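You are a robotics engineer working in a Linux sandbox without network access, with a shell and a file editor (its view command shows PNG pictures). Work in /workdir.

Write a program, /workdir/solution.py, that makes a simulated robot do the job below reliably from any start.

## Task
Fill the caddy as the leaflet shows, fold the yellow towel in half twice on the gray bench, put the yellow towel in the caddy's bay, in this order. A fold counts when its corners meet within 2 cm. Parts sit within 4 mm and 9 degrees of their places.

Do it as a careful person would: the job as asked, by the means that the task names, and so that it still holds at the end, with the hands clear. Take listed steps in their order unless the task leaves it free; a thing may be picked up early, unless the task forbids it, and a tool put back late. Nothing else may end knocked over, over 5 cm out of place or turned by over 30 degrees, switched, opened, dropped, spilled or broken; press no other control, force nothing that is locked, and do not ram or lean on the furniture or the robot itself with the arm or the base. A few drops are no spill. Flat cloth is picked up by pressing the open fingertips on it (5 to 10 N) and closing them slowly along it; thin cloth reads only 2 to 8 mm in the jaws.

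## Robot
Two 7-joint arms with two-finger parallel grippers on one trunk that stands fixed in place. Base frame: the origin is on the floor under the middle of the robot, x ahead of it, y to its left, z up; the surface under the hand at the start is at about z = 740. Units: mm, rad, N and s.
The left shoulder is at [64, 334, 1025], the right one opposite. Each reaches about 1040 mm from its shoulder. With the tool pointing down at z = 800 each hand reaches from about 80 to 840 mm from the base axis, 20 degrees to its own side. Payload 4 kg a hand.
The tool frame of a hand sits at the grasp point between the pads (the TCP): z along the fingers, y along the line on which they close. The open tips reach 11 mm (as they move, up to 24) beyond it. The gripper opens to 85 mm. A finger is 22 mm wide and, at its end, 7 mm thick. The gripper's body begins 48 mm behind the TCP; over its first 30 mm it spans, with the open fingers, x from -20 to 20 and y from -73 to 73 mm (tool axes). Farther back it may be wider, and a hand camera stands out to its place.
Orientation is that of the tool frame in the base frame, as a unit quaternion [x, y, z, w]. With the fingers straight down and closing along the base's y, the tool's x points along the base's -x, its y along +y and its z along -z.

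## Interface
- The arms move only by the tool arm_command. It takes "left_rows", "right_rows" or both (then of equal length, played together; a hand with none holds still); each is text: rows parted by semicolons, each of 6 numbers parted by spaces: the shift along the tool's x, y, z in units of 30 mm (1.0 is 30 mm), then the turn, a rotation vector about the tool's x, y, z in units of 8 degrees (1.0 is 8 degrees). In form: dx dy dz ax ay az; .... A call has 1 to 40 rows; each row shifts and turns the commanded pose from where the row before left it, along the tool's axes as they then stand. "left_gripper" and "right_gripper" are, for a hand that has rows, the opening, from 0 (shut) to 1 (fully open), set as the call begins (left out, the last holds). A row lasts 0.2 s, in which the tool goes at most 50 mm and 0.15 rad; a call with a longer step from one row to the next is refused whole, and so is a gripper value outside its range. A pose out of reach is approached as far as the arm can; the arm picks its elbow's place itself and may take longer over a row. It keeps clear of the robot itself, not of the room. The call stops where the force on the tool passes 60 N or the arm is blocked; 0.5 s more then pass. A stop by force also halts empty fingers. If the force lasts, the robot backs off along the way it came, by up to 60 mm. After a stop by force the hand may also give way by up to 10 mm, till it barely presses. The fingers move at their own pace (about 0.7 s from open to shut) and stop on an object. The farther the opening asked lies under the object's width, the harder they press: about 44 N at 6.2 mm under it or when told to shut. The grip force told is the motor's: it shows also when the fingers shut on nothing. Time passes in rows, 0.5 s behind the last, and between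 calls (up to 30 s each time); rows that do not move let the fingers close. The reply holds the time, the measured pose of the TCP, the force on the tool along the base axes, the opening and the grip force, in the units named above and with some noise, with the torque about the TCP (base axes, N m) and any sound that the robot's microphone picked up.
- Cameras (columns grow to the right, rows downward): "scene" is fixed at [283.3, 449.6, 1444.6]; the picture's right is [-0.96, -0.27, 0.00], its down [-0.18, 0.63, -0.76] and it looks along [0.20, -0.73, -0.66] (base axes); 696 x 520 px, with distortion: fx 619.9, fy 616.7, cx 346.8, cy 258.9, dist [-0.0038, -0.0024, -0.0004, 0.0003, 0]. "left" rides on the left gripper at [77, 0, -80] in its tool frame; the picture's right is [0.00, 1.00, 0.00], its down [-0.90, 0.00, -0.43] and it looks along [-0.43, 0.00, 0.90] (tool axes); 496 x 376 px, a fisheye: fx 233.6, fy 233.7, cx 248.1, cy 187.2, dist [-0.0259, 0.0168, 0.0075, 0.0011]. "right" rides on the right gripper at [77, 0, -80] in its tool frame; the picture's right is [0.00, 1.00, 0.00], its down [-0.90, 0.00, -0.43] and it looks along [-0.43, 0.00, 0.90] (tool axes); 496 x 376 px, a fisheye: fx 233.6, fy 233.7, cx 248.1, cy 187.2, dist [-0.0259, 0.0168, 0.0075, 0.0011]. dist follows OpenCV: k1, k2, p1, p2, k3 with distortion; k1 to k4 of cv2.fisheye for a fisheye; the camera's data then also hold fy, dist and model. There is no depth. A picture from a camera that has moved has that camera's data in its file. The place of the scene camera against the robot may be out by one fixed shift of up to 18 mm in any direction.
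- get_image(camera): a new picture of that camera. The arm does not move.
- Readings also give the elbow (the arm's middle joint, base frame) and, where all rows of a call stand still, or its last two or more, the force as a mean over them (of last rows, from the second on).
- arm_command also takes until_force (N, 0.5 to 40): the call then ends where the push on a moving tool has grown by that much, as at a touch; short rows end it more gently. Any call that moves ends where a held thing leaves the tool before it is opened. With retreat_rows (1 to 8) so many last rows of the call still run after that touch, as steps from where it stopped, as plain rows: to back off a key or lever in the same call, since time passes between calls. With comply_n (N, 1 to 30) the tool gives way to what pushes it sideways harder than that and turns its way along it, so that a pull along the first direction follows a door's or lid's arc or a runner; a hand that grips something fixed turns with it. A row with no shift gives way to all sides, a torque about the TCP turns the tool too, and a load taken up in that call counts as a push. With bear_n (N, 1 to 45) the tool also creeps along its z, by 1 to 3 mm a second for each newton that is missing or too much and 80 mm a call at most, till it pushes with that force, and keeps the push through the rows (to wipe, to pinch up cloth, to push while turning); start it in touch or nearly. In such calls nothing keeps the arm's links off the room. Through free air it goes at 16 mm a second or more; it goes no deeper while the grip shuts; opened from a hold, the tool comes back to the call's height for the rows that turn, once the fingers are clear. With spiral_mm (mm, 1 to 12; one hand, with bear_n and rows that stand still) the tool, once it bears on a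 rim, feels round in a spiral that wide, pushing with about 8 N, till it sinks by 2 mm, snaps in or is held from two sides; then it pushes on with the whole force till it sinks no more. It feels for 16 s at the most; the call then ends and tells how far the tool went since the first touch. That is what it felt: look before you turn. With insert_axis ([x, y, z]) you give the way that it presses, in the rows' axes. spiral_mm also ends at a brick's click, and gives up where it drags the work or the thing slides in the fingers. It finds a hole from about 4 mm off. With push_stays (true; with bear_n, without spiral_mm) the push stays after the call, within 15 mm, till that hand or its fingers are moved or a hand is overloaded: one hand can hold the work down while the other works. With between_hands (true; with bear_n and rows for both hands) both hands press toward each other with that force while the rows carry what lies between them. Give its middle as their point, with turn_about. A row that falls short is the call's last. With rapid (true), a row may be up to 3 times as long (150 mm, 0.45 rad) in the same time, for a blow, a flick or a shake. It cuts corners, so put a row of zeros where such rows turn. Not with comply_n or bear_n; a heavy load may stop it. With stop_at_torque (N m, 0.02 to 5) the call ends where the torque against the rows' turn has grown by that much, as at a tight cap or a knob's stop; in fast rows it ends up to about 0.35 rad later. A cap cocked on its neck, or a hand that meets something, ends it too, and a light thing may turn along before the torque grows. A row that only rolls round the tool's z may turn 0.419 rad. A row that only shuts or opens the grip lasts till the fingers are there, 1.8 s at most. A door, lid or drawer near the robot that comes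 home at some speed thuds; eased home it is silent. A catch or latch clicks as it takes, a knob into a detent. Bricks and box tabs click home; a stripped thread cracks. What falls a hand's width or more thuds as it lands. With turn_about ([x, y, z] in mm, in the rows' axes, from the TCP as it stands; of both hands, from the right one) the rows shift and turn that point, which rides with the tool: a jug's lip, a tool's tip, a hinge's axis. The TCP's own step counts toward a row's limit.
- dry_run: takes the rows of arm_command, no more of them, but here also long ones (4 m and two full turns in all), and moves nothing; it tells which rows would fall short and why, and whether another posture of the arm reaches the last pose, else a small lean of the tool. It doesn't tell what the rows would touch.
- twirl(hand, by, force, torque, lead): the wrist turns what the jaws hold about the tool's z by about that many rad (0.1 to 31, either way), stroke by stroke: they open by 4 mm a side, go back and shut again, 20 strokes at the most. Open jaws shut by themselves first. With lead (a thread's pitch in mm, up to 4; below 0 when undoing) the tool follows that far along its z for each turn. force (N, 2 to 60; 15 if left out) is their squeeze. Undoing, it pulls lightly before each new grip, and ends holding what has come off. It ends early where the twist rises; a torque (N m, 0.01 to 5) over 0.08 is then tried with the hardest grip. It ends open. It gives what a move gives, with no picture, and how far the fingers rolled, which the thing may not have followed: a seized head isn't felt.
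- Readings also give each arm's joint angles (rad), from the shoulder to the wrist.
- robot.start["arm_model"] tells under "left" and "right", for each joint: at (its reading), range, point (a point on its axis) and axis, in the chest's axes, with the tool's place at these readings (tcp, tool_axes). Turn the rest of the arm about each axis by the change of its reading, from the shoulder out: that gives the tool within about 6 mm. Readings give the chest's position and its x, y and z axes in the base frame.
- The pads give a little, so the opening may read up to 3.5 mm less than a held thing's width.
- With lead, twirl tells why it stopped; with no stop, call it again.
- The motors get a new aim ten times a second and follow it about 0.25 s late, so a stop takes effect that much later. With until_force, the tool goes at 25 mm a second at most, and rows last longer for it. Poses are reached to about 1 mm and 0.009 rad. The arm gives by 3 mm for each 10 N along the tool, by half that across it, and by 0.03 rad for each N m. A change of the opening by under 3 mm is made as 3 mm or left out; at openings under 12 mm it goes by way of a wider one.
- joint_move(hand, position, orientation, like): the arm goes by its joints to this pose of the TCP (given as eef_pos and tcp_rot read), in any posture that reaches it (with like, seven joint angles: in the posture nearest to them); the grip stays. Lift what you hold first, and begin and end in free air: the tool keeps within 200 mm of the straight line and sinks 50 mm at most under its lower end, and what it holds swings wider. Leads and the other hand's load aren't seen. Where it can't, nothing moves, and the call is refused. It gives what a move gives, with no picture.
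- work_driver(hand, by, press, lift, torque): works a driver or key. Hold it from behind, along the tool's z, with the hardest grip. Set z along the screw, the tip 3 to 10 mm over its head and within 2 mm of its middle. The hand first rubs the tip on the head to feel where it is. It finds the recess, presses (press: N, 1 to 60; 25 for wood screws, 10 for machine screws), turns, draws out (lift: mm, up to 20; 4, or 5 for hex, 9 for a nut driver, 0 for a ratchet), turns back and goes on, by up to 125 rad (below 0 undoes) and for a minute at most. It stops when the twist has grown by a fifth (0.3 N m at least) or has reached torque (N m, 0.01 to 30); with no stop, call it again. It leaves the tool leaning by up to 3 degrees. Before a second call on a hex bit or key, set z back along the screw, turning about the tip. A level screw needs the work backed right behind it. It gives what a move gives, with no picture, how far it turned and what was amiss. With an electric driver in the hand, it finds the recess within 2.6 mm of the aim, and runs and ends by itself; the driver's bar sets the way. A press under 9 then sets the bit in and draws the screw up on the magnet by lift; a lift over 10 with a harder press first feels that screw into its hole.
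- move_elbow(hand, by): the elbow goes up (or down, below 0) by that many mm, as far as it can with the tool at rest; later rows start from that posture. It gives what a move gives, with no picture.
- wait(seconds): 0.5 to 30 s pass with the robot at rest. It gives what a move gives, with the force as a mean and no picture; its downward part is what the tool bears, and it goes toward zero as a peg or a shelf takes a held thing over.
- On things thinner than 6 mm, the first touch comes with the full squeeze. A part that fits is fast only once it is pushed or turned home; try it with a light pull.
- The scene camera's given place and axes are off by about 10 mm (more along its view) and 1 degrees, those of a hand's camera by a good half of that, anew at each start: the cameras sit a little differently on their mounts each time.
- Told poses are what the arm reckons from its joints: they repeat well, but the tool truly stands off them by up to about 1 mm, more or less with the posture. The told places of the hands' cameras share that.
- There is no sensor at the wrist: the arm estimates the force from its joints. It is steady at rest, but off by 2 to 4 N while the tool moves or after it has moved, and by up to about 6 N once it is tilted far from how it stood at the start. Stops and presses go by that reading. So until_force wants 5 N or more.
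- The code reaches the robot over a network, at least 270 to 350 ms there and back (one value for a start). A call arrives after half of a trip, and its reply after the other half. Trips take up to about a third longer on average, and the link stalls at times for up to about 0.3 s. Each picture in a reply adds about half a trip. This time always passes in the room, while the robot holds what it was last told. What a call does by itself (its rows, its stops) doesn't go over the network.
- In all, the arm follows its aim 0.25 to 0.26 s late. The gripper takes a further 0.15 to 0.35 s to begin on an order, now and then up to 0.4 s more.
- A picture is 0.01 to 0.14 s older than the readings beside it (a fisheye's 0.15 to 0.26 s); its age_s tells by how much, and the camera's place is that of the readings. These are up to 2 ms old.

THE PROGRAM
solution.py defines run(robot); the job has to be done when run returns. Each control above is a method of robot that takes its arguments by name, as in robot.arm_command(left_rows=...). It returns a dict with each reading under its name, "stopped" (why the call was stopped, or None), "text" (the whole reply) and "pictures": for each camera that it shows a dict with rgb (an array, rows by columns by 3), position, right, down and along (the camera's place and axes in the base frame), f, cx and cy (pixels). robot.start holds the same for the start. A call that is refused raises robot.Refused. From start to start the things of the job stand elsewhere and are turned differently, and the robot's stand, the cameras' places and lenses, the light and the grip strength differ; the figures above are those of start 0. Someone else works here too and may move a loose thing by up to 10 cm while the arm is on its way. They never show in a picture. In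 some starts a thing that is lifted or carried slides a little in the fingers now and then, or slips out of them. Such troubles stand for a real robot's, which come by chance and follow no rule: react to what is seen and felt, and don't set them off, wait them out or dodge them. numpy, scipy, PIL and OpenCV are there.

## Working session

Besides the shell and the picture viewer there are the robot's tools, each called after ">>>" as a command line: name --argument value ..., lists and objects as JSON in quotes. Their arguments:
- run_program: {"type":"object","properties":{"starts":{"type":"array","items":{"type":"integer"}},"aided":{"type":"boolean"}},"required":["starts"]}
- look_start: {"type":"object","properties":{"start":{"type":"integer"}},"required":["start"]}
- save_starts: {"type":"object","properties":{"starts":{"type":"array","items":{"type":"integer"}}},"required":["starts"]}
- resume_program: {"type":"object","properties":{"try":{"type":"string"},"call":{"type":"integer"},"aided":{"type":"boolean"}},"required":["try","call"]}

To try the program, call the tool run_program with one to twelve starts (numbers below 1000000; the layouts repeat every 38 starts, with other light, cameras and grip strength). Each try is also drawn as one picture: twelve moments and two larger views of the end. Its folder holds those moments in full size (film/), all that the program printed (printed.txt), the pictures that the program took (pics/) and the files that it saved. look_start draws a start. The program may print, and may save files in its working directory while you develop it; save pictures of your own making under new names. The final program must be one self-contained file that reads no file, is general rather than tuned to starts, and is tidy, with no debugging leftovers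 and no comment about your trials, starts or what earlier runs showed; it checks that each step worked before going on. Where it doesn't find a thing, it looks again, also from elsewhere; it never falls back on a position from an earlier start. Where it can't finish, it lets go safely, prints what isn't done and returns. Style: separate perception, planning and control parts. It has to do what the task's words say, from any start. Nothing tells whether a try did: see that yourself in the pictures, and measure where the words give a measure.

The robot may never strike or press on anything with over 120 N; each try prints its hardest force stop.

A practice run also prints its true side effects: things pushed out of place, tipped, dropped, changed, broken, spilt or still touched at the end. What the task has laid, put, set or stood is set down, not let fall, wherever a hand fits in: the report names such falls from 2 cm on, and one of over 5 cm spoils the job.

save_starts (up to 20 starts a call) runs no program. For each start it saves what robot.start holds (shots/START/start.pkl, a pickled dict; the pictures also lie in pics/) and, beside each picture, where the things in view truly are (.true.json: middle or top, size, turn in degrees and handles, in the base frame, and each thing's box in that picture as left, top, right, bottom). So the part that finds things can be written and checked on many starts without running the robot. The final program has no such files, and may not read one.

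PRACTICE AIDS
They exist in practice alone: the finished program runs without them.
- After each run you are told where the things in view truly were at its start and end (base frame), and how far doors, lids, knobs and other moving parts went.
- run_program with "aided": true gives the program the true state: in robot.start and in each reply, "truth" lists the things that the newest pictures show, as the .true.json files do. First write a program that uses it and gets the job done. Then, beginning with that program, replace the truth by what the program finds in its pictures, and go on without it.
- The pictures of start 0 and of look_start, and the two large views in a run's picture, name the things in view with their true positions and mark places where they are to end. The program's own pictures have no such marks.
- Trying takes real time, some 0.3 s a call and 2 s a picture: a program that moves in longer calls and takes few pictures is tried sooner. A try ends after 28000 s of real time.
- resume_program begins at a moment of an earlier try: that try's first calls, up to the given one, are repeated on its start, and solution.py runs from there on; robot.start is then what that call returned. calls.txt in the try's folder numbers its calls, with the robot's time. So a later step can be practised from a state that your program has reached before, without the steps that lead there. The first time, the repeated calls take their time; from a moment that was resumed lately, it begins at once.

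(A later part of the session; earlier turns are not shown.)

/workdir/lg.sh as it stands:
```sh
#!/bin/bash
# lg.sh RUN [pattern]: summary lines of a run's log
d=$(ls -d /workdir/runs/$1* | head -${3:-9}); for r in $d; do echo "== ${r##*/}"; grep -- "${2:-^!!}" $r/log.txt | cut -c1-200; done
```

```bash
cd /workdir; for r in runs/061_start67 runs/061_start58 runs/061_start69 runs/061_start43; do echo == $r; awk '/STEP fold_strip/{f=1} f{print}' $r/log.txt | grep '^!!' | cut -c1-220 | head -24; done
```

```text
== runs/061_start67
!! STEP fold_strip #116 t296.2
!!   pinch r w3.2 at[228,65] corner 195
!!     ridge#125 w37.3/3.2 [[-149,66,1],[143,72,1],[148,70,6],[-145,69,1]]
!!   pinch l w2.3 at[172,172] corner 126
!!     smoothed#135 w36.7/3.2 [[-147,70,1],[144,71,1],[125,89,6],[-137,75,2]]
!!     ridge#137 w36.7/3.2 [[-146,67,1],[142,68,1],[124,87,6],[-136,72,2]]
!!   pinch l w3.6 at[172,171] corner 116
!!     pinched#143 w3.6/3.2 [[-127,79,1],[131,76,1],[117,91,6],[-113,84,2]]
!!     hang#144 w3.6/3.2 [[-8,82,33],[-6,82,35],[3,96,51],[-8,85,56]]
!!   panel#152 f2 m1.71 [490,9] -4 L [159.8 148.2] W [152.8 158.1] stray [12,11,3,3] blunt [3,14,3,3] C [[-83,67,2],[-80,66,1],[-59,83,1],[-65,76,3]] [29]
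!! STEP stow #152 t381.7
!!   pinch r w5.6 at[133,120] corner 97
!!     held#158 w5.6/38 31 [[-77,70,-8],[-72,69,-9],[-50,85,-10],[-61,76,-7]]
!!     unpleated#165 34 [[-109,80,-72],[-105,78,-73],[-79,94,-73],[-95,81,-68]]
!!   panel#169 f2 m2.02 [621,-338] -28 L [159.  162.1] W [149.5 147.3] stray [8,6,5,9] blunt [10,6,9,5] C [[74,76,8],[73,72,7],[90,46,7],[76,61,12]] [34]
!! DONE 34 [[135,76,8],[134,72,7],[150,46,7],[137,61,12]]
!!   panel#171 f2 m2.00 [621,-339] -28 L [159.7 162. ] W [149.6 147.3] stray [8,6,5,10] blunt [11,6,9,4] C [[74,76,8],[73,72,7],[90,46,7],[76,61,12]] [34]
!!   bay L [149.6 147.3] W [162.  159.7] [10,8,6,5] [4,11,6,9]
== runs/061_start58
!! STEP fold_strip #163 t396.5
!!   pinch r w3.6 at[230,65] corner 193
!!     ridge#172 w37.5/3.6 [[-144,69,7],[142,71,3],[146,73,8],[-145,67,14]]
!!   pinch l w5.6 at[172,171] corner 132
!!     pinched#181 w5.6/3.6 [[-132,81,7],[130,81,4],[135,83,8],[-133,80,13]]
!!     hang#182 w5.3/3.6 [[-20,79,33],[-7,79,32],[6,82,31],[-28,76,36]]
!!   panel#190 f2 m0.44 [424,45] 2 L [150.3 147.8] W [154.6 154. ] stray [2,1,3,2] blunt [1,2,1,2] C [[-72,74,16],[-70,74,2],[-62,81,1],[-72,72,21]] [24]
!! STEP stow #190 t462.2
!!     patted [16,2,1,21] [1,1,0,2] [13,1,1,17] 20
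!!   pinch r w8.4 at[127,113] corner 96
!!     held#201 w8.4/20 20 [[-59,75,2],[-58,75,-11],[-48,82,-11],[-60,75,3]]
!!     unpleated#208 20 [[-96,81,-58],[-96,82,-70],[-94,90,-73],[-95,79,-57]]
!!   panel#212 f2 m1.31 [510,-303] 6 L [154.2 156.8] W [149.2 142.3] stray [2,4,3,4] blunt [1,1,3,5] C [[73,72,22],[74,72,10],[82,71,7],[70,70,23]] [20]
!! DONE 20 [[137,65,22],[138,65,10],[146,63,7],[134,63,23]]
!!   panel#214 f2 m1.38 [510,-303] 6 L [153.8 157.3] W [149.7 142.5] stray [1,4,3,4] blunt [2,1,3,5] C [[73,72,22],[74,72,10],[82,71,7],[71,70,23]] [20]
!!   bay L [149.7 142.5] W [157.3 153.8] [4,1,4,3] [5,2,1,3]
== runs/061_start69
!! STEP fold_strip #103 t251.2
!!   pinch r w3.3 at[227,65] corner 192
!!     ridge#113 w37.2/3.3 [[-157,58,11],[-156,60,1],[155,67,1],[153,65,3]]
!!   pinch l w4.8 at[177,163] corner 143
!!     pinched#119 w4.8/3.3 [[-141,76,10],[-140,77,1],[145,75,1],[144,75,3]]
!!     hang#120 w4.5/3.3 [[-17,85,45],[-10,78,36],[-8,82,34],[-5,74,36]]
!!   panel#128 f2 m0.35 [421,71] 1 L [159.2 157.1] W [144.5 143.3] stray [2,2,2,2] blunt [4,3,4,2] C [[-77,72,12],[-80,70,6],[-77,74,2],[-71,67,1]] [13]
!! STEP stow #128 t311.1
!!     patted [12,6,2,1] [2,1,1,0] [9,4,2,1] 12
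!!   pinch r w7.5 at[128,115] corner 92
!!     held#139 w7.5/25 8 [[-58,76,-4],[-64,73,-7],[-62,77,-9],[-57,71,-10]]
!!     unpleated#145 9 [[-92,78,-64],[-99,74,-68],[-97,78,-70],[-92,75,-72]]
!!   panel#149 f2 m0.91 [477,-214] 6 L [144.8 152.7] W [142.4 146.6] stray [2,6,5,6] blunt [3,3,7,8] C [[75,65,15],[70,72,11],[75,70,9],[72,66,7]] [9]
!! DONE 9 [[132,57,15],[128,64,11],[133,62,9],[129,58,7]]
!!   panel#151 f2 m0.91 [477,-214] 6 L [144.8 152.3] W [142.3 146.7] stray [2,6,5,5] blunt [3,3,7,8] C [[75,65,15],[70,72,11],[75,70,9],[72,66,7]] [9]
!!   bay L [142.3 146.7] W [152.3 144.8] [5,2,6,5] [8,3,3,7]
== runs/061_start43
!! STEP fold_strip #116 t283.1
!!   pinch r w3.1 at[227,64] corner 195
!!     ridge#123 w37.1/3.1 [[-145,72,1],[142,74,2],[144,71,1],[-147,70,1]]
!!   pinch l w2.1 at[171,170] corner 126
!!     smoothed#135 w37.1/3.1 [[-127,84,1],[133,76,1],[144,71,1],[-145,73,1]]
!!     ridge#137 w37.1/3.1 [[-126,82,1],[134,74,1],[144,68,1],[-145,70,1]]
!!   pinch l w2.8 at[172,169] corner 115
!!     smoothed#147 w36.8/3.1 [[-134,74,1],[116,81,1],[132,78,1],[-148,64,1]]
!!     ridge#149 w36.8/3.1 [[-131,68,1],[115,77,1],[132,74,1],[-146,57,1]]
!!   pinch l w3.5 at[171,169] corner 104
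!!     pinched#155 w3.5/3.1 [[-109,78,1],[100,82,1],[118,81,1],[-125,69,1]]
!!     hang#156 w3.5/3.1 [[-21,84,60],[3,94,63],[-12,93,52],[-6,76,41]]
!!   panel#164 f2 m1.78 [429,50] -7 L [160.4 146.4] W [153.6 161.9] stray [13,13,2,2] blunt [1,18,1,3] C [[-67,74,2],[-55,84,1],[-64,83,1],[-82,67,1]] [31]
!! STEP stow #164 t387.9
!!   pinch r w10.1 at[135,119] corner 96
!!     held#173 w10.1/33 31 [[-69,66,-8],[-60,79,-10],[-66,76,-9],[-82,57,-10]]
!!     unpleated#179 28 [[-100,68,-65],[-100,74,-66],[-96,79,-66],[-114,59,-68]]
!!   panel#183 f2 m2.56 [508,-265] 11 L [162.6 166.2] W [158.  131.4] stray [15,8,8,14] blunt [18,2,9,7] C [[74,63,10],[80,63,9],[85,58,9],[66,78,7]] [28]
!! DONE 28 [[124,68,10],[131,68,9],[136,64,9],[115,82,7]]
!!   panel#185 f2 m2.49 [508,-265] 11 L [163.2 165.7] W [158.2 131.2] stray [15,8,6,14] blunt [18,2,9,7] C [[74,63,10],[80,63,9],[85,59,9],[66,78,7]] [28]
!!   bay L [158.2 131.2] W [165.7 163.2] [14,15,8,6] [7,18,2,9]
```

```bash
cd /workdir; for r in runs/05[4-8]_start*; do echo == $r; awk '/STEP fold_strip/{f=1; n=0} f&&/^!!/{print; n++} n>5{f=0}' $r/log.txt | cut -c1-200 | head -14; done
```

```text
== runs/054_start39
!! STEP fold_strip #142 t354.7
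!!   pinch l w2.3 at[172,169] corner 129 r w4.9 at[228,67] corner 173
!!     pinched#155 w2.3/4.9 [[-139,46,1],[130,56,1],[126,84,7],[-128,79,13]]
!!     hang#157 w2.3/4.9 [[39,-22,1],[42,-30,4],[17,80,38],[-29,84,45]]
!!   look#165 area 0.30 cut 0 flaws [165,164] C [[23,75,1],[25,66,14],[74,184,2],[76,185,7]]
!! STEP open_out #165 t415.9
== runs/054_start42
!! STEP fold_strip #97 t238.2
!!   pinch l w2.3 at[175,171] corner 128 r w3.1 at[231,67] corner 185
!!     pinched#108 w2.3/3.1 [[-151,72,1],[135,85,1],[130,88,1],[-127,76,3]]
!!     hang#110 w2.3/3.1 [[-4,-1,1],[25,4,1],[12,83,35],[-4,69,46]]
!!   panel#118 f2 m3.97 [418,92] 10 L [182.7 144.8] W [171.  153.5] stray [20,22,15,15] blunt [14,24,14,2] C [[-103,37,1],[-67,2,1],[-42,94,1],[-50,81,1]] [95]
!! STEP open_out #118 t290.7
== runs/054_start46
!! STEP fold_strip #90 t223.2
!!   pinch l w3.6 at[177,169] corner 132 r w3.2 at[231,64] corner 193
!!     pinched#98 w3.6/3.2 [[131,87,7],[-129,85,4],[-131,87,1],[130,84,1]]
!!     hang#100 w3.2/3.2 [[17,82,37],[-19,87,44],[-2,80,33],[1,83,35]]
!!   panel#108 f2 m0.24 [540,46] 1 L [148.8 149.2] W [154.4 154.4] stray [2,1,3,1] blunt [1,3,1,2] C [[-61,82,1],[-72,77,8],[-75,80,2],[-66,79,1]] [14]
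!! STEP stow #108 t274.0
== runs/054_start54
!! STEP fold_strip #93 t225.2
!!   pinch l w6.8 at[172,172] corner 120 r w4.9 at[232,70] corner 181
!!     pinched#106 w6.8/4.9 [[-116,90,1],[132,65,2],[130,93,4],[-133,85,1]]
!!     hang#108 w5.9/3.2 [[-8,99,63],[-7,69,34],[-1,87,30],[-12,83,31]]
!!   panel#116 f2 m1.36 [537,69] -2 L [159.2 153.5] W [156.5 167.4] stray [14,13,12,6] blunt [8,16,12,6] C [[-55,86,1],[-67,50,1],[-80,72,1],[-82,69,2]] [37]
!! STEP stow #116 t285.7
== runs/055_start20
== runs/056_start41
!! STEP fold_strip #117 t307.6
!!   smoothed#127 [42.2] 290 [[51,183,3],[-185,48,3],[-192,33,2],[54,186,0]]
!!   pinch l w2.2 at[174,169] corner 133 r w3.3 at[230,69] corner 190
!!     pinched#133 w2.2/3.3 [[129,84,5],[-132,81,4],[-145,72,4],[132,85,2]]
!! towel: the hands did not get it to its place: out of reach
!!   look#145 area 0.32 cut 0 flaws [186,43] C [[217,174,1],[183,222,2],[-39,159,-24],[-41,149,-14]]
== runs/056_start48
== runs/056_start51
!! STEP fold_strip #121 t305.3
!!   pinch l w4.1 at[179,162] corner 141 r w3.7 at[230,70] corner 192
!!     pinched#132 w4.1/3.7 [[-146,74,2],[-144,76,3],[136,86,2],[136,85,1]]
!! towel: the hands did not get it to its place: out of reach
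!!   panel#144 f2 m3.32 [472,141] -24 L [149.5  98.8] W [156.9 140.6] stray [12,4,12,11] blunt [21,1,2,1] C [[-50,74,2],[-65,70,1],[-23,73,2],[-37,69,1]] [41]
!! STEP open_out #144 t369.0
== runs/056_start59
!! STEP fold_strip #104 t265.4
!!   pinch l w4.4 at[175,168] corner 131 r w3.2 at[231,67] corner 191
!!     pinched#110 w4.4/3.2 [[-129,83,1],[133,85,1],[133,86,3],[-131,85,2]]
!! towel: the hands did not get it to its place: out of reach
!!   panel#122 f2 m2.10 [585,187] 49 L [158.5 160.8] W [120.7 156.6] stray [14,13,3,10] blunt [2,21,1,4] C [[54,39,1],[61,32,1],[58,-9,1],[57,43,1]] [51]
!! STEP open_out #122 t313.2
== runs/057_start41
== runs/057_start48
!! STEP fold_strip #150 t370.1
!!   pinch l w3.2 at[178,164] corner 141 r w3.2 at[227,68] corner 191
!!     pinched#157 w3.2/3.2 [[-143,73,1],[-143,73,3],[140,82,2],[138,80,1]]
!!     hang#158 w3.2/3.2 [[-13,77,36],[-24,78,43],[-8,79,37],[-12,73,36]]
!!   panel#167 f2 m0.24 [536,90] 1 L [158.4 158.1] W [145.5 145.1] stray [2,2,1,2] blunt [3,3,2,3] C [[-81,71,5],[-77,71,7],[-70,75,1],[-70,69,3]] [12]
!! STEP stow #167 t416.7
== runs/057_start51
== runs/057_start59
== runs/058_start42
== runs/058_start45
== runs/058_start46
!! STEP fold_strip #102 t259.7
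!!   pinch l w4.3 at[175,170] corner 136 r w3.2 at[229,66] corner 193
!!     pinched#115 w4.3/3.2 [[-133,80,1],[134,86,1],[134,87,3],[-134,81,12]]
!!     hang#116 w4.1/3.2 [[-7,82,31],[-6,85,30],[6,85,32],[-26,94,64]]
!!   panel#124 f2 m0.94 [539,49] -2 L [151.4 151.7] W [151.6 160.7] stray [10,10,4,3] blunt [2,13,4,3] C [[-81,70,6],[-80,70,3],[-68,75,1],[-63,81,16]] [24]
!! STEP stow #124 t319.1
== runs/058_start59
!! STEP fold_strip #107 t260.9
!!   pinch l w2.3 at[174,171] corner 130 r w3.2 at[229,66] corner 190
!!   smoothed#123 [42.4, 42.0] 285
!!   pinch l w4.0 at[174,170] corner 99 r w3.6 at[229,66] corner 172
!!     pinched#130 w4.0/3.6 [[101,86,3],[-112,82,1],[-95,89,9],[98,83,11]]
!!     hang#131 w4.0/3.6 [[1,85,45],[2,66,20],[-27,92,55],[21,79,49]]
```

```bash
cd /workdir; for r in runs/06[12]_start* runs/05[48]_start*; do echo -n "${r##*/}: "; grep -A1 'STEP fold_sheet\|STEP lay_anew' $r/log.txt | grep -c . | tr '\n' ' '; awk '/STEP /{s=$3} /^!!   pinch l/{ if (s=="fold_sheet"||s=="lay_anew") printf "%s %s %s | ", substr(s,1,4), $4, $9}' $r/log.txt; echo; done; grep -n "TRIAL" -B12 runs/062_start46/log.txt | sed -n '40,75p' | cut -c1-200
```

```text
061_start43: 5 lay_ w2.4 w2.4 | fold w2.4 w2.4 | 
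061_start58: 5 lay_ w2.5 w2.5 | fold w2.5 w2.5 | 
061_start67: 5 lay_ w2.3 w2.3 | fold w2.3 w2.3 | 
061_start69: 5 lay_ w2.4 w2.4 | fold w2.4 w2.7 | 
062_start46: 5 lay_ w2.0 w2.4 | fold w2.4 w2.4 | 
062_start58: 8 lay_ w2.5 w2.5 | lay_ w2.5 w2.5 | fold w2.5 w2.5 | 
062_start67: 5 lay_ w2.3 w2.9 | fold w2.3 w2.3 | 
062_start69: 11 lay_ w2.4 w2.4 | fold w2.4 w2.4 | lay_ w2.1 w1.5 | fold w2.4 w2.4 | 
054_start39: 8 lay_ w2.3 w2.3 | lay_ w2.3 w2.7 | fold w2.3 w2.3 | 
054_start42: 5 lay_ w2.3 w2.3 | fold w2.3 w2.3 | 
054_start46: 2 fold w2.4 w2.4 | 
054_start54: 2 fold w2.4 w2.4 | 
058_start42: 11 lay_ w2.1 w2.3 | lay_ w2.3 w2.3 | lay_ w2.1 w2.9 | lay_ w2.3 w2.3 | 
058_start45: 5 lay_ w1.9 w4.3 | lay_ w1.6 w3.2 | 
058_start46: 5 lay_ w2.0 w2.4 | fold w2.4 w2.4 | 
058_start59: 8 lay_ w2.3 w2.3 | fold w2.3 w2.3 | lay_ w2.3 w2.0 | 
163-  #139 arm_c t370.9 r1119 r[680.4  10.9 769.9] F[0.7 0.5 1.2] w3.6/25 q[ 0.2  0.5 -0.3  1.4 -1.4] {'right_gripper': 0.0} 
164:!!     TRIAL#139 c12/16 [12, 26, 20] F [12,12] w [2.0, 4.1] [2.0, 3.6] near [10,11] far [-2,-21] off [4,2] MISS
--
206-!!   patted [1,1,8,3] [1,1,6,3] [1,1,5,3]
207-  #176 arm_c t458.7 r1371 r[667.7 164.1 839.7] F[ 0.7 -0.5  0.5] w0.0/20 q[-0.3  0.2  0.3  1.4  1.4]  
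208-  #177 arm_c t464.6 r1378 r[603.3 -50.5 806.6] F[ 0.3 -0.9  0.6] w42.4/0 q[ 0.1  1.1 -0.3  1.1 -1.2] {'right_gripper': 0.49} 
209-  #178 arm_c t467.9 r1381 l[536.2  51.4 805.9] F[ 0.6  1.1 -0.5] w42.0/0 q[ 0.4  1.5 -0.4  0.9 -2.4] {'left_gripper': 0.49} 
210-  #179 arm_c t469.5 r1384 l[536.1  51.8 769.3] F[-0.1  1.  -1. ] w42.0/0 q[ 0.4  1.5 -0.5  0.8 -2.3] r[603.6 -50.7 769.1] F[ 0.2 -1.5  1.5] w42.4/0 q[ 0.1  1.2 -0.3  1.  -1.2] {'left_gripper': 0.4
211-  #180 arm_c t472.4 r1393 l[539.6  49.5 764. ] F[-4.3  3.9 29.1] w44.0/7 q[ 0.4  1.5 -0.5  0.8 -2.3] r[607.6 -44.5 761.5] F[ 2.5 -0.4 22.7] w46.8/7 q[ 0.1  1.2 -0.3  1.  -1.2] {'bear_n': 30} 
212-  #181 arm_c t478.3 r1419 l[543.5  47.7 766.9] F[ 0.7  1.7 29.8] w3.6/25 q[ 0.4  1.5 -0.5  0.8 -2.3] r[602.9 -42.  726.4] F[-2.7 -3.5 30.2] w88.1/0 q[ 0.1  1.2 -0.3  1.  -1.2] {'bear_n': 30, 'left
213-  #182 arm_c t479.4 r1426 l[539.8  49.8 766.7] F[ 2.4 -1.  10. ] w2.8/25 q[ 0.4  1.5 -0.5  0.8 -2.3] r[601.7 -42.1 728.2] F[ 2.1 -0.5 10.6] w88.1/0 q[ 0.1  1.2 -0.3  0.9 -1.2]  
214-  #183 arm_c t486.4 r1458 r[604.5 -40.8 737.8] F[-1.  -0.7  6.3] w84.8/2 q[ 0.1  1.2 -0.3  1.  -1.2] {'right_gripper': 0.05} 
215-  #184 arm_c t487.5 r1465 r[600.6 -41.4 726.7] F[ 0.5 -2.2 23.6] w88.1/0 q[ 0.1  1.2 -0.3  1.  -1.2] {'right_gripper': 0.0} 
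216-  #185 arm_c t494.6 r1507 r[603.5 -40.4 736.8] F[ 0.1 -1.6  6.5] w85.3/2 q[ 0.1  1.2 -0.3  1.  -1.2] {'right_gripper': 0.05} 
217-  #186 arm_c t495.6 r1513 r[601.2 -40.5 726.5] F[ 1.6  1.4 34.4] w88.1/0 q[ 0.1  1.2 -0.3  1.  -1.2] {'right_gripper': 0.0} 
218:!!     TRIAL#186 c6/16 [30, 26] F [29,23] w [3.6, 88.1] [2.8, 88.1] near [19,24] far [-20,-22] off [3,4] MISS
--
244-!!   RESET [7.1, 3.2] 137 131
245-  #209 arm_c t560.4 r1758 r[576.5   4.7 977.9] F[0.1 0.  0.4] w85.3/0 q[-0.4  1.1  0.2  1.3  0.7] {'right_gripper': 1.0} 
246-#210 img right
247-!!   panel#210 f1 m1.72 [593,44] 28 L [297.9 293.3] W [158.1 141.3] stray [6,7,5,3] blunt [2,9,1,6] C [[-154,62,1],[140,79,1],[147,79,5],[-147,66,1]] [8,8]
248-  #211 arm_c t566.1 r1764 r[655.1  -3.6 806.1] F[-0.2 -0.8  0.5] w42.0/0 q[ 0.1  0.7 -0.3  1.3 -1.4] {'right_gripper': 0.49} 
249-  #212 arm_c t569.2 r1767 l[613.2  79.4 807.5] F[ 0.4 -0.2 -1.6] w42.4/0 q[ 0.4  1.3 -0.5  0.9 -2.1] {'left_gripper': 0.49} 
250-  #213 arm_c t570.7 r1769 l[613.3  79.9 769.7] F[-0.7  0.6  0.1] w42.4/0 q[ 0.3  1.4 -0.5  0.8 -2.1] r[655.7  -3.5 769.9] F[ 0.3 -2.1  0.2] w42.0/0 q[ 0.1  0.8 -0.3  1.2 -1.4] {'left_gripper': 0.4
251-  #214 arm_c t573.5 r1778 l[618.3  78.1 765.7] F[ 1.7  2.3 11.5] w36.8/5 q[ 0.3  1.4 -0.5  0.8 -2.1] r[655.9  -1.3 765. ] F[ 0.3 -4.  11.8] w42.8/1 q[ 0.1  0.8 -0.3  1.2 -1.4] {'bear_n': 12} 
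252-  #215 arm_c t579.4 r1803 l[617.6  76.9 766.9] F[ 0.   1.4 12.2] w4.1/7 q[ 0.3  1.4 -0.5  0.8 -2.1] r[655.8   0.5 766.8] F[-2.1 -1.4 11.9] w2.4/25 q[ 0.1  0.8 -0.3  1.2 -1.4] {'bear_n': 12, 'left_
253-  #216 arm_c t580.5 r1809 l[614.6  78.6 771.2] F[ 1.1  0.4 -1.4] w3.6/7 q[ 0.3  1.4 -0.5  0.8 -2.1] r[654.   -1.2 770.1] F[0.9 0.1 1.8] w2.4/25 q[ 0.1  0.8 -0.3  1.2 -1.4]  
254-  #217 arm_c t582.1 r1817 l[614.6  78.2 771.4] F[ 0.7  0.7 -1.4] w4.3/2 q[ 0.3  1.4 -0.5  0.8 -2.1] {'left_gripper': 0.05} 
255-  #218 arm_c t583.6 r1826 l[614.7  78.1 771.4] F[ 1.   0.7 -1.5] w3.2/25 q[ 0.3  1.4 -0.5  0.8 -2.1] {'left_gripper': 0.0} 
256:!!     TRIAL#218 c10/16 [12, 55] F [12,12] w [4.1, 2.4] [3.2, 2.4] near [17,19] far [-23,-28] off [7,7] ok
--
282-!!   RESET [7.1, 3.2] 131 131
283-  #241 arm_c t640.1 r2015 r[576.5   4.5 978. ] F[-0.1  0.2 -0.6] w85.3/0 q[-0.4  1.1  0.2  1.3  0.7] {'right_gripper': 1.0} 
284-#242 img right
285-!!   panel#242 f1 m0.69 [596,46] 29 L [295.9 288.7] W [153.6 152.9] stray [5,4,4,3] blunt [3,5,1,2] C [[-150,73,1],[145,75,1],[149,75,7],[-144,71,3]] [7,7]
286-  #243 arm_c t645.8 r2020 r[614.5 -24.2 807. ] F[ 0.1 -1.6  1.4] w42.4/0 q[ 0.2  1.  -0.3  1.1 -1.4] {'right_gripper': 0.49} 
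```

```bash
cd /workdir; ./lg.sh 062_start69 | cut -c1-220; ./lg.sh 062_start58 | tail -22 | cut -c1-220
```

```text
== 062_start69
!!   look#3 area 0.23 cut 0 flaws [191,188] C [[96,37,1],[38,94,27],[202,69,2],[188,-38,1]]
!! STEP open_out #3 t15.0
!!   pinch r w8.7 at[63,78] corner 24
!!   tip [-49,-3,-346] true [-51,5,-353]
!!   caught l w0.9 L350 corner3 [9,0,-14] z [1164,1400,1154,1042]
!!   tip [42,-68,-316] true [40,-69,-326]
!!   caught r w1.5 L323 corner1 [11,1,-2] z [1204,1070,1161,1389]
!!   tip [-4,29,-346] true [-7,40,-351]
!!   caught l w1.5 L345 corner3 [-3,1,-7] z [1179,1386,1156,1055]
!!   look#52 area 0.49 cut 41 flaws [270,27] C [[106,186,9],[311,-3,6],[103,209,1],[291,390,43]]
!!   pinch r w4.8 at[121,181] corner 10
!!   look#69 area 0.47 cut 0 flaws [286,24] C [[317,16,18],[55,47,17],[353,21,1],[351,303,24]]
!! STEP open_out #69 t164.1
!!   pinch r w3.6 at[86,55] corner 11
!!   tip [1,-20,-349] true [-5,-26,-353]
!!   caught l w1.2 L352 corner3 [1,0,7] z [1211,1398,1175,1047]
!!   tip [5,-61,-349] true [3,-60,-356]
!!   caught r w0.9 L351 corner1 [-1,0,-22] z [1131,1051,1183,1396]
!!   look#106 area 0.45 cut 67 flaws [247,24] C [[74,171,1],[288,4,19],[94,216,1],[289,393,28]]
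!!   pinch r w2.4 at[90,168] corner 8
!!   panel#121 f0 m1.37 [465,127] -2 L [291.3 292.2] W [303.3 314.6] stray [7,3,6,8] blunt [8,3,4,6] C [[140,-152,17],[-144,-157,3],[-146,158,1],[135,151,19]] [281,284,303,315]
!! STEP lay_anew #121 t287.5
!!   pinch l w2.4 at[81,317] corner 34 r w2.4 at[73,32] corner 33
!!   panel#138 f0 m0.62 [475,120] 0 L [249.1 247.8] W [314.9 312. ] stray [5,6,3,1] blunt [2,6,2,1] C [[-126,-158,1],[80,-155,4],[81,157,3],[-123,158,3]] [204,206,312,316]
!! STEP fold_sheet #138 t330.8
!!   pinch l w2.4 at[217,308] corner 47 r w2.4 at[216,20] corner 42
!!   panel#153 f1 m1.11 [479,78] 28 L [314.1 318.3] W [146.6 144.7] stray [4,7,8,2] blunt [5,5,10,1] C [[-159,69,3],[-159,69,1],[159,71,1],[157,69,4]] [2,4]
!! STEP open_out #153 t372.6
!!   pinch r w2.7 at[58,99] corner 23
!!   tip [-49,13,-293] true [62,-35,-282]
!!   caught l w2.4 L296 corner2 [-15,82,82] z [1375,1368,1112,1131]
!!   tip [-64,-1,-268] true [-64,-6,-279]
!!   caught r w1.2 L275 corner0 [10,0,1] z [1119,1149,1318,1322]
!!   tip [47,36,-328] true [53,33,-334]
!!   caught l w1.5 L333 corner2 [8,0,12] z [1387,1205,1060,1146]
!!   look#199 area 0.50 cut 36 flaws [220,63] C [[296,-14,2],[109,160,1],[289,399,24],[116,243,2]]
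!!   pinch r w2.4 at[124,157] corner 9
!!   look#213 area 0.75 cut 0 flaws [97,20] C [[37,46,1],[315,14,19],[335,305,26],[136,178,11]]
!! STEP lay_anew #213 t511.5
!!   pinch l w2.1 at[56,84] corner 22 r w1.5 at[315,48] corner 5
!!   panel#230 f0 m0.92 [459,129] -5 L [257.6 277.9] W [289.7 291.5] stray [6,3,6,6] blunt [9,6,3,3] C [[82,143,5],[121,-132,15],[-137,-146,1],[-127,136,17]] [210,260,279,284]
!! STEP fold_sheet #230 t564.7
!!   pinch l w2.4 at[214,303] corner 46 r w2.4 at[191,38] corner 89
!!   panel#246 f1 m0.57 [478,82] 28 L [295.6 289.9] W [155.  156.5] stray [4,3,2,3] blunt [4,6,1,1] C [[147,74,3],[-132,62,6],[-148,76,1],[135,73,18]] [19,22]
!! FAILED 
!!   RESET [2.8, 2.8] 139 130
!!   panel#145 f1 m0.58 [474,52] 28 L [296.2 293. ] W [160.1 157.7] stray [3,4,1,4] blunt [5,4,1,1] C [[-145,56,3],[147,63,4],[144,78,3],[-150,77,1]] [16,22]
!!     TRIAL#153 c4/16 [12, 55] F [12,12] w [5.9, 3.1] [2.5, 3.1] near [19,12] far [-14,-13] off [6,3] MISS
!!   panel#159 f1 m2.01 [471,49] 28 L [276.1 273.9] W [160.9 150.4] stray [5,1,6,4] blunt [6,3,2,0] C [[-128,63,3],[137,63,4],[135,78,3],[-142,75,1]] [15,19]
!!   pinch l w2.5 at[333,116] corner 109 r w4.5 at[114,3] corner 109
!!   RESET [2.5, 4.5] 137 131
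!!   panel#174 f1 m3.38 [476,36] 36 L [292.8 295.8] W [177.1 155.7] stray [4,4,3,5] blunt [7,4,2,2] C [[-142,59,3],[149,49,4],[146,85,1],[-148,75,1]] [18,36]
!!   look#176 area 0.53 cut 0 flaws [150,21] C [[47,68,3],[287,232,4],[263,259,1],[32,77,1]]
!! STEP open_out #176 t440.6
!!   pinch r w4.5 at[62,74] corner 8
!!   tip [21,32,-268] true [10,-24,-258]
!!   caught l w3.1 L270 corner1 [-31,-44,48] z [1399,1155,1140,1385]
!!   tip [24,-51,-210] true [2,-58,-228]
!!   caught r w2.8 L214 corner3 [10,0,11] z [1162,1345,1329,1176]
!!   tip [45,8,-200] true [43,15,-202]
!!   caught l w1.7 L207 corner2 [3,0,-4] z [1372,1233,1195,1386]
!!   tip [-3,24,-355] true [-34,-3,-371]
!!   caught r w1.1 L359 corner0 [22,7,-25] z [1022,1150,1394,1199]
!!   look#238 area 0.38 cut 37 flaws [57,55] C [[284,-20,6],[115,160,4],[291,396,41],[315,165,10]]
!!   pinch r w2.5 at[130,158] corner 6
!!   panel#253 f0 m3.71 [467,98] -4 L [279.9 291. ] W [290.4 316.3] stray [7,7,5,6] blunt [1,10,6,5] C [[-136,-156,12],[139,-145,17],[147,156,12],[-131,157,1]] [275,279,302,313]
!! FAILED 
```

```bash
cd /workdir; cat tmp/mv.py; ls runs/062_start69/pics | tail -8; python3 tmp/mv.py 3 1.3 062_start69:246,230,153 062_start58:145,115 062_start46:87; for r in runs/0[56]*_start*; do echo -n "${r##*_}:"; grep -o ' w[0-9.]*/[0-9]*' $r/log.txt | awk -F/ '{if($2>m)m=$2} END{printf "%s ", m}'; done
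```

```text
import sys; sys.path.insert(0,'/workdir')
from dev import *
# mv.py cols scale run:slice ...
ims=[];L=[]
for a in sys.argv[3:]:
    run,ns=a.split(':',1); V=views(run)
    V=eval('V['+ns+']') if ':' in ns else [v for v in V if v.n in eval(ns+',')]
    ims+=[v.rgb for v in V]; L+=[f'{run[4:]} {v.side[0]}{v.n}' for v in V]
show(ims,int(sys.argv[1]),float(sys.argv[2]),L)
239_right.json
239_right.png
254_right.json
254_right.png
273_right.json
273_right.png
290_right.json
290_right.png
start20:13 start20:8 start20:32 start20:42 start39:26 start42:33 start46:26 start54:31 start20:40 start41:37 start48:36 start51:26 start59:37 start41:37 start48:37 start51:26 start59:37 start42:34 start45:25 start46:26 start59:38 start59: start46: start43:38 start58:22 start67:39 start69:30 start46:25 start58:22 start67:38 start69:30 
```

View /workdir/tmp/m.png

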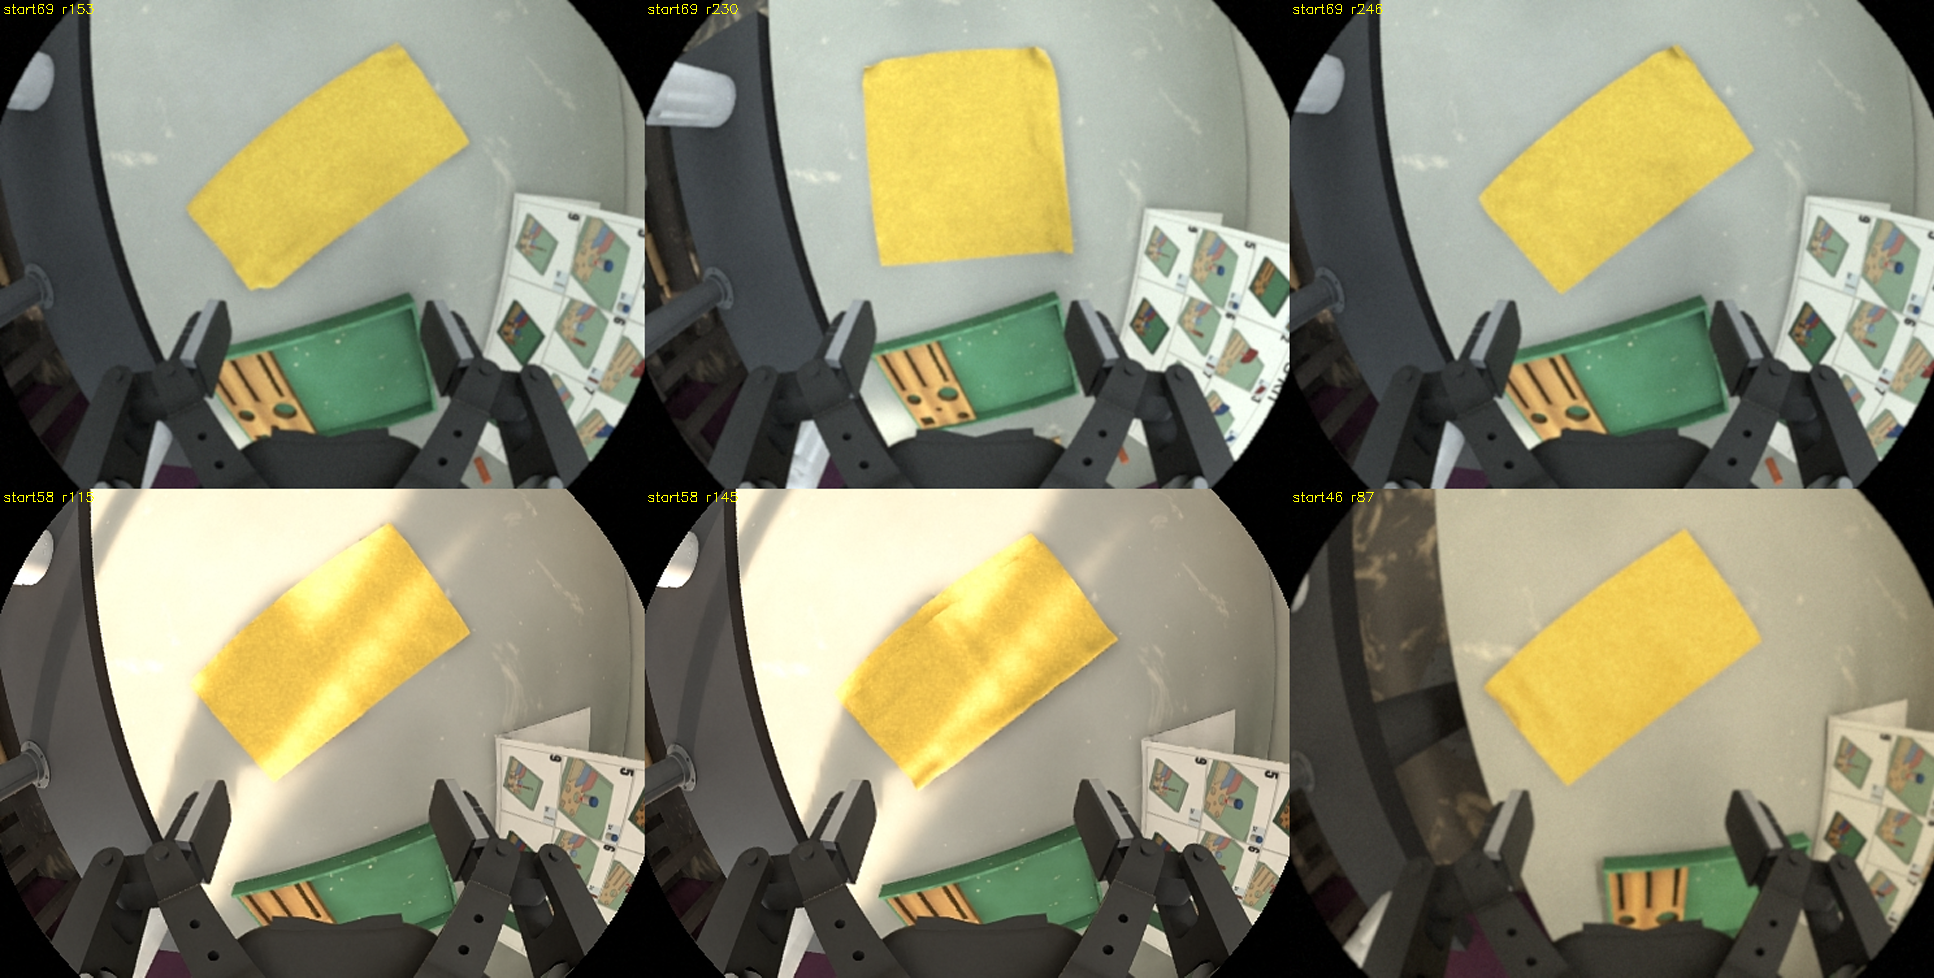

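```bash
cd /workdir; cat src/28_towel.py
```

```text
# ============================================================================
# Perception: the towel
# ============================================================================

class Outline:
    """The towel's border as seen from above, as points round it."""

    def __init__(self, border, cut):
        self.border = border
        self.cut = cut  # the points at which it runs out of sight
        moments = cv2.moments(np.float32(border[:, :2]))
        self.area = moments["m00"]
        self.middle = vec(moments["m10"] / self.area, moments["m01"] / self.area, BENCH_Z)

    def farthest_along(self, direction):
        return self.border[(self.border @ heading(direction)).argmax()]

    def index(self, point):
        return np.linalg.norm(self.border - point, axis=1).argmin()

    def stretch(self, start, end):
        """The border's points from one of them to another, the shorter way round."""
        first, last = sorted((self.index(start), self.index(end)))
        return min(self.border[first:last + 1], np.vstack([self.border[last:], self.border[:first + 1]]), key=len)

    def inward(self, point):
        """The direction into the cloth from a point on the border."""
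        around = np.roll(self.border, 25 - self.index(point), axis=0)[:51]
        chord = around[-12:].mean(axis=0) - around[:12].mean(axis=0)
        return bearing(chord) + 90

    def side(self, frame, half):
        """The straight line, as a point and its outward normal, along the side at x = half[0] of a frame."""
        x, y, _ = frame.local(self.border).T
        on_side = (x > 0) & (np.abs(y) < half[1] - 16)
        slope, offset = least_squares(lambda line: np.polyval(line, y[on_side]) - x[on_side], [0, half[0]],
                                      loss="soft_l1").x
        return frame.apply(vec(offset, 0, 0)), frame.R @ unit(vec(1, -slope, 0))

    def panel(self, direction):
        """The four-sided figure that fits the border, facing about in a direction."""
        centre, size, turn = cv2.minAreaRect(np.float32(self.border[:, :2]))
        first = round(wrap(direction - turn) / 90)
        sides = [self.side(Pose([*centre, BENCH_Z], rot_z(turn + 90 * k)), np.roll(size, k) / 2)
                 for k in range(first, first + 4)]
        corners = [np.linalg.solve([n, m, UP], [n @ p, m @ q, BENCH_Z])
                   for (p, n), (q, m) in zip(sides, sides[1:] + sides[:1])]
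        beyond = np.array([(self.border - p) @ n for p, n in sides[1:] + sides[:1]])
        strays = np.where(beyond == beyond.max(axis=0), np.abs(beyond), 0).max(axis=1)
        blunts = [distance(corner, self.border[self.index(corner)]) for corner in corners]
        return Panel(np.array(corners), strays, np.array(blunts))


@dataclass
class Panel:
    """Cloth that lies as a rectangle, more or less."""
    corners: np.ndarray  # far left, near left, near right, far right
    strays: np.ndarray   # how far the border leaves the side that follows each corner
    blunts: np.ndarray   # how far the cloth falls short of each corner

    @property
    def middle(self):
        return self.corners.mean(axis=0)

    @property
    def direction(self):
        return bearing(self.corners[0] - self.corners[1] + self.corners[3] - self.corners[2])

    @property
    def lengths(self):
        """The lengths of its left and right sides."""
        return vec(distance(*self.corners[:2]), distance(*self.corners[2:]))

    @property
    def widths(self):
        """The lengths of its far and near sides."""
        return vec(distance(*self.corners[::3]), distance(*self.corners[1:3]))


def is_yellow(view, depth):
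    """Mask of the pixels that are at least so deep a yellow."""
    red, blue, _ = cv2.split(view.tone)
    return (blue < -depth) & (red > -0.16) & (red < 0.44)


def glare(view):
    """Each pixel's green as a share of the picture's brightest, at which level sunlit things bleach out."""
    green = cv2.GaussianBlur(view.rgb[..., 1], (0, 0), 0.7)
    return green / np.percentile(green[view.clear > 0], 99.7)


def is_towel(view, scene):
    """1 on the pixels that show the towel, 0 on those where glare may have bleached it, -1 on the others."""
    _, green, blue = cv2.split(cv2.GaussianBlur(view.rgb, (0, 0), 0.7))
    bench = (view.fit("bench") > 3) & (view.clear > 0)
    tint = green - blue - (np.median((green - blue)[bench]) if bench.any() else 25)
    sure = is_yellow(view, 0.22) | (is_yellow(view, 0) & (glare(view) > 0.85) & (tint > 19))
    others = scene.lookalikes(view, "bamboo") | view.cover(scene.part_shapes(), 3)
    return np.select([others, sure, (glare(view) > 0.9) & (tint > -6)], [-1, 1, 0], -1)


def largest_contour(mask):
    """The cells (column, row) round the largest patch of a mask."""
    contours = cv2.findContours(mask, cv2.RETR_EXTERNAL, cv2.CHAIN_APPROX_NONE)[0]
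    return max(contours, key=cv2.contourArea, default=np.zeros((1, 1, 2), np.int32))[:, 0]


def snapped(contour, yellowness):
    """The cells (column, row) of a contour, each moved across it to where the yellow begins."""
    along = unit(np.roll(contour, -4, axis=0) - np.roll(contour, 4, axis=0))
    inward, offsets = along[:, ::-1] * (1, -1), np.arange(-3, 3.1, 0.5)
    profiles = sample(yellowness, contour[:, None] + inward[:, None] * offsets[:, None])
    slope = np.gradient(cv2.GaussianBlur(profiles, (5, 5), 1.2), axis=1)
    return contour + inward * peak_offsets(slope, offsets, slope.argmax(axis=1))[0][:, None]


def find_towel(views, scene, height):
    """The outline of the towel, taken to lie this high over the bench, or None."""
    x0, _, y0, y1 = scene.bench
    grid, level = Grid(x0 - 5, x0 + 620, y0 + 350, y1 + 5, 1.5), BENCH_Z + height
    votes = grid.blend(views, [is_towel(view, scene) for view in views], level)
    green, blue = (grid.blend(views, [view.rgb[..., k] for view in views], level) for k in (1, 2))
    unseen = grid.blend(views, [1.0] * len(views), level) < 0.5
    seeds = np.int32(np.select([cv2.erode(votes, disc(2)) > 0.5, unseen | (votes < -0.5)], [2, 1], 0))
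    edges = cv2.GaussianBlur(cv2.merge([green, blue, 2 * (green - blue)]), (0, 0), 1)
    cloth = np.uint8(cv2.watershed(np.uint8(np.clip(edges, 0, 255)), seeds) == 2)
    cloth = cv2.morphologyEx(cv2.morphologyEx(cloth, cv2.MORPH_OPEN, disc(1)), cv2.MORPH_CLOSE, disc(3))
    hull = np.zeros_like(cloth)
    fill_hull(hull, largest_contour(cloth), 1)
    bleached = (votes > -0.5) & (grid.blend(views, [glare(view) for view in views], level) > 0.92)
    contour = largest_contour(cloth | (hull & cv2.morphologyEx(hull & (cloth | bleached), cv2.MORPH_OPEN, disc(5))))
    if cv2.contourArea(contour) * grid.step ** 2 < 4000:
        return None
    cells = snapped(contour, green - blue)
    border = np.c_[grid.origin + grid.step * cells[:, ::-1], np.full(len(cells), BENCH_Z)]
    return Outline(border, border[cv2.dilate(np.uint8(unseen), disc(3))[contour[:, 1], contour[:, 0]] > 0])


def silhouette(view):
    """Mask of the towel against the room, whose wood is redder; a thin tip may be little yellower than the wall."""
    red, blue, _ = cv2.split(view.tone)
    lemon, lit = -blue - 2 * red, cv2.GaussianBlur(view.rgb[..., 0], (0, 0), 0.7)
    sure = np.uint8(is_yellow(view, 0.22) & (lemon > 0.06) & (lit > 55))
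    near, around = (cv2.dilate(sure, disc(radius)) > 0 for radius in (16, 30))
    wall = np.median(blue[around & ~near]) if sure.any() else 0.0
    pale = near & is_yellow(view, np.clip(0.09 - wall, 0.05, 0.22)) & (lemon > -0.03) & (lit > 32)
    return cv2.fillPoly(np.zeros_like(red), [largest_contour(cv2.dilate(np.uint8(pale), disc(1)))], 1)


def hanging_length(view, top):
    """About how far the towel hangs down from a point."""
    x, y, z = view.rays(np.argwhere(silhouette(view))[:, ::-1]).T
    offset = top - view.camera.p
    return np.clip(offset[2] - (z / np.hypot(x, y)).min() * np.hypot(*offset[:2]), 200, 400)


def hanging_tip(views, top, bite):
    """The point `bite` into the lowest tip of the towel that hangs from a point, or None.

    The towel is what is left of the space there after each view has carved away what it shows empty;
    a true tip, unlike an edge of that leftover, looks pointed in every view.
    """
    points = top + np.moveaxis(np.mgrid[-128:129:4, -128:129:4, -420:-130:3], 0, -1).reshape(65, -1, 3)
    votes = pointed = 0
    for view in views:
        mask, pixels = silhouette(view), view.project(points)
        votes = votes + sample((4 * mask - 3) * view.clear, pixels)
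        pointed = pointed + sample(np.maximum(1 - 2 * cv2.GaussianBlur(mask, (0, 0), 6), 0), pixels) / len(views)
    towel = points[votes > 1.5]
    if len(towel) < 300:
        return None
    tip = towel[(150 * pointed[votes > 1.5] - towel[:, 2]).argmax()]
    around = towel[np.linalg.norm(towel - tip, axis=1) < 26]
    return tip + bite * unit(around.mean(axis=0) + 4 * UP - tip)
```

```bash
cd /workdir; cat src/40_arm.py; cat exp/full.py exp/_fh.py; cat build.sh
```

```text
# ============================================================================
# Control: the arms
# ============================================================================

class Trouble(Exception):
    """A step did not work out; the text says which and how."""


class Arm:
    """One arm, its gripper and its camera."""

    def __init__(self, rig, side):
        self.rig, self.side = rig, side
        start = rig.robot.start
        self.reach = Reach(start["arm_model"][side], np.array(start["chest position"], float))
        self.mount = np.zeros(6)
        self.aim = self.pose  # the pose that the motors were last sent to

    def _read(self, name):
        return self.rig.reading[f"{self.side}_{name}"]

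    @property
    def pose(self):
        return Pose(self._read("eef_pos"), Rotation.from_quat(self._read("tcp_rot")).as_matrix())

    @property
    def joints(self):
        return np.array(self._read("joint angles"), float)

    @property
    def force(self):
        return np.array(self._read("wrist_force"), float)

    @property
    def width(self):
        return float(self._read("width"))

    @property
    def grip_force(self):
        return float(self._read("finger_force"))

    def holds(self):
        return self.width > 1 and self.grip_force > 5

    def look(self):
        picture = self.rig.robot.get_image(camera=self.side)["pictures"][self.side]
        return View(picture, self.mount, self.pose, self.width)

    def move(self, *goals, **options):
        """Go through the poses in straight lines; tells why the motion stopped, or None."""
        return self.rig.move({self: goals}, **options)

    def shift(self, shift, **options):
        return self.move(self.aim.shifted(shift), **options)

    def hold_still(self, rows=1, opening=None, **options):
        return self.rig.play({self: [self.aim] * rows}, opening, 0, **options)

    def set_opening(self, opening):
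        self.hold_still(1, opening)

    def go(self, goal, relief, opening=None, load=None):
        """Go to a pose over everything in the relief, with the points of a load in the tool frame."""
        self.raise_elbow()
        for by_joints in (False, True):
            if by_joints:
                self.move(next(overhead_poses(self.reach, self.pose), self.pose), opening=opening)
                self.regroup(next(overhead_poses(self.reach, goal), goal), goal)
            path = route(self.reach, relief, self.aim, goal, self.joints, max(self.width, opening or 0), load,
                         -1.0 if by_joints else -0.03)
            if path:
                self.run(path, opening)
            if self.is_at(goal):
                return
        raise Trouble(f"the {self.side} arm cannot get to a pose")

    def raise_elbow(self):
        shoulder_angle = self.reach.posture([self.pose])[0][0, 1]
        sag = self.reach.shoulder[2] + self.reach.upper * np.cos(shoulder_angle) - self._read("elbow")[2]
        if sag > 30:
            self.rig.note(self.rig.robot.move_elbow(hand=self.side, by=float(min(sag, 400))))

    def run(self, path, opening=None):
        stopped = self.rig.play({self: path}, opening)
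        if stopped:
            raise Trouble(f"the {self.side} arm was stopped on its way: {stopped}")

    def look_at(self, point, camera, relief, facing=None):
        """A view of a point from about a place, or None if the arm can't get one."""
        pose = vantage(self.reach, relief, point, camera, self.joints, facing)
        if pose is None:
            return None
        self.go(pose, relief)
        return self.look()

    def is_at(self, goal, slack=9.0):
        return self.pose.is_near(goal, slack, 0.06)

    def regroup(self, goal, onward=None):
        """Go to a pose by the joints, ending in a posture that is untwisted there or at an onward pose."""
        onward = onward or goal
        like = self.reach.follow(between(onward, goal, 12), self.reach.posture([onward])[0][0])[1]
        try:
            self.rig.note(self.rig.robot.joint_move(
                hand=self.side, position=goal.p.tolist(), like=like.tolist(),
                orientation=Rotation.from_matrix(goal.R).as_quat().tolist()))
        except self.rig.robot.Refused as refusal:
            raise Trouble(f"the {self.side} arm cannot reach a pose: {refusal}")


def row_text(start, end):
    step = start.inverse() @ end
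    return " ".join(f"{x:.5f}" for x in (*step.p / 30, *Rotation.from_matrix(step.R).as_rotvec(degrees=True) / 8))


class Rig:
    """The link to the robot: turns paths into rows and keeps the newest reading."""

    def __init__(self, robot):
        self.robot, self.reading = robot, robot.start
        self.left, self.right = Arm(self, "left"), Arm(self, "right")

    def other(self, arm):
        return self.left if arm is self.right else self.right

    def note(self, reading):
        """Take in a reading. An aim that its arm has not reached is given up; a near one is nudged toward it."""
        self.reading = reading
        for arm in (self.left, self.right):
            near = arm.is_at(arm.aim, 3.0)
            arm.aim = between(arm.aim, arm.pose, 4)[0] if near else arm.pose

    def play(self, paths, opening=None, settle=1, **options):
        """Run dense paths of equal length, one pose a row; tells why the motion stopped, or None."""
        paths = {arm: path + path[-1:] * settle for arm, path in paths.items()}
        for first in range(0, len(next(iter(paths.values()))), 40):
            for arm, path in paths.items():
                poses = [path[first - 1] if first else arm.aim] + path[first:first + 40]
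                options[f"{arm.side}_rows"] = ";".join(row_text(a, b) for a, b in zip(poses, poses[1:]))
                arm.aim = poses[-1]
                if opening is not None:
                    options[f"{arm.side}_gripper"] = float(np.clip(opening / FULL_OPENING, 0, 1))
            self.note(self.robot.arm_command(**options))
            if self.reading["stopped"]:
                return self.reading["stopped"]
        return None

    def move(self, goals, step=45.0, opening=None, settle=1, **options):
        """Take one or both hands through their poses, in step with each other."""
        paths, poses = {arm: [] for arm in goals}, {arm: arm.aim for arm in goals}
        for stage in zip(*goals.values()):
            count = max(rows_needed(poses[arm], goal, step) for arm, goal in zip(goals, stage))
            for arm, goal in zip(goals, stage):
                paths[arm] += between(poses[arm], goal, count)
                poses[arm] = goal
        return self.play(paths, opening, settle, **options)


job = run
def run(robot):
    spy = Spy(robot); hook(spy); towel_hook(spy, 14, 1300)
    wrapm(Packer, 'fill', lambda s, r: log(f'!! FILLED #{spy.n} t{spy.last["time"]}'))
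    try: job(spy)
    except Enough: print('ENOUGH')
    log('!! END spread', spread(spy), f't{spy.last["time"]}')
def hook(spy):
    def err(part, pose):
        t = spy.truth.get(part.name)
        return f"err{pose.apply(part.middle) - t['centre']} tilt {tilt_of(pose):.1f}/{t['tilt']}" + (f" yaw {wrap(pose.yaw - t['yaw'] - 90, 90):.1f}" if part.turns else '') if t else ''
    def found(tag):
        def after(sc, r, part, *a, **k):
            f = sc.parts.get(part); log('>', tag, part.name, r, f and f'{f.likeness:.2f} ' + err(part, f.pose))
        return after
    for n in ('confirm', 'confirm_in_hole', 'seek'): wrapm(Scene, n, found(n))
    wrapm(Scene, 'finding_in_hole', lambda sc, r, part, v: log('> inhole', part.name, f'{r.likeness:.2f}', err(part, r.pose)))
    wrapm(Scene, 'held_pose', lambda sc, r, part, view, exp: log('> held', 'slid' if distance(r.p, exp.p) > 0.01 else 'same', r.p - exp.p, f'L{likeness(sc.sights(part, [view], view.tool.p), view.tool @ r):.2f}', err(part, view.tool @ r)))
    def cad(sc, r, *a):
        t = spy.truth['green caddy']; log('> caddy', r, np.round(sc.caddy.p[:2], 2).tolist(), f'{sc.caddy.yaw:.2f}', t['centre'], t['yaw'] + 90)
    wrapm(Scene, 'confirm_caddy', cad)
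    f = Packer.feel_into_hole
    def lower(self, part, place):
        r = f(self, part, place); log('> lowered', r, self.arm.pose.p - place.p); return r
    Packer.feel_into_hole = lower
    g = Packer.pick
    def pick(self, part, plan):
        fl = lambda P: f"{wrap(bearing(P.R[:,1])+90):.0f}/{np.degrees(np.arcsin(P.R[2,0])):.0f}"
        log('>> PLAN', part.name, f'{plan.cost:.1f}', (plan.start @ plan.grip.tool).p, fl(plan.start @ plan.grip.tool), '->', (plan.target @ plan.grip.tool).p, fl(plan.target @ plan.grip.tool), plan.grip.opening)
        return g(self, part, plan)
    Packer.pick = pick
#!/bin/bash
# build.sh [experiment...]: concatenate the sources into solution.py
cd /workdir
if [ -n "$1" ]; then cat $(ls src/[0-8]*.py) src/90_dev.py $(for e in "$@"; do echo exp/$e.py; done) > solution.py; else cat $(ls src/[0-8]*.py) > solution.py; fi
python3 -m py_compile solution.py && wc -l solution.py
python3 tmp/names.py
```

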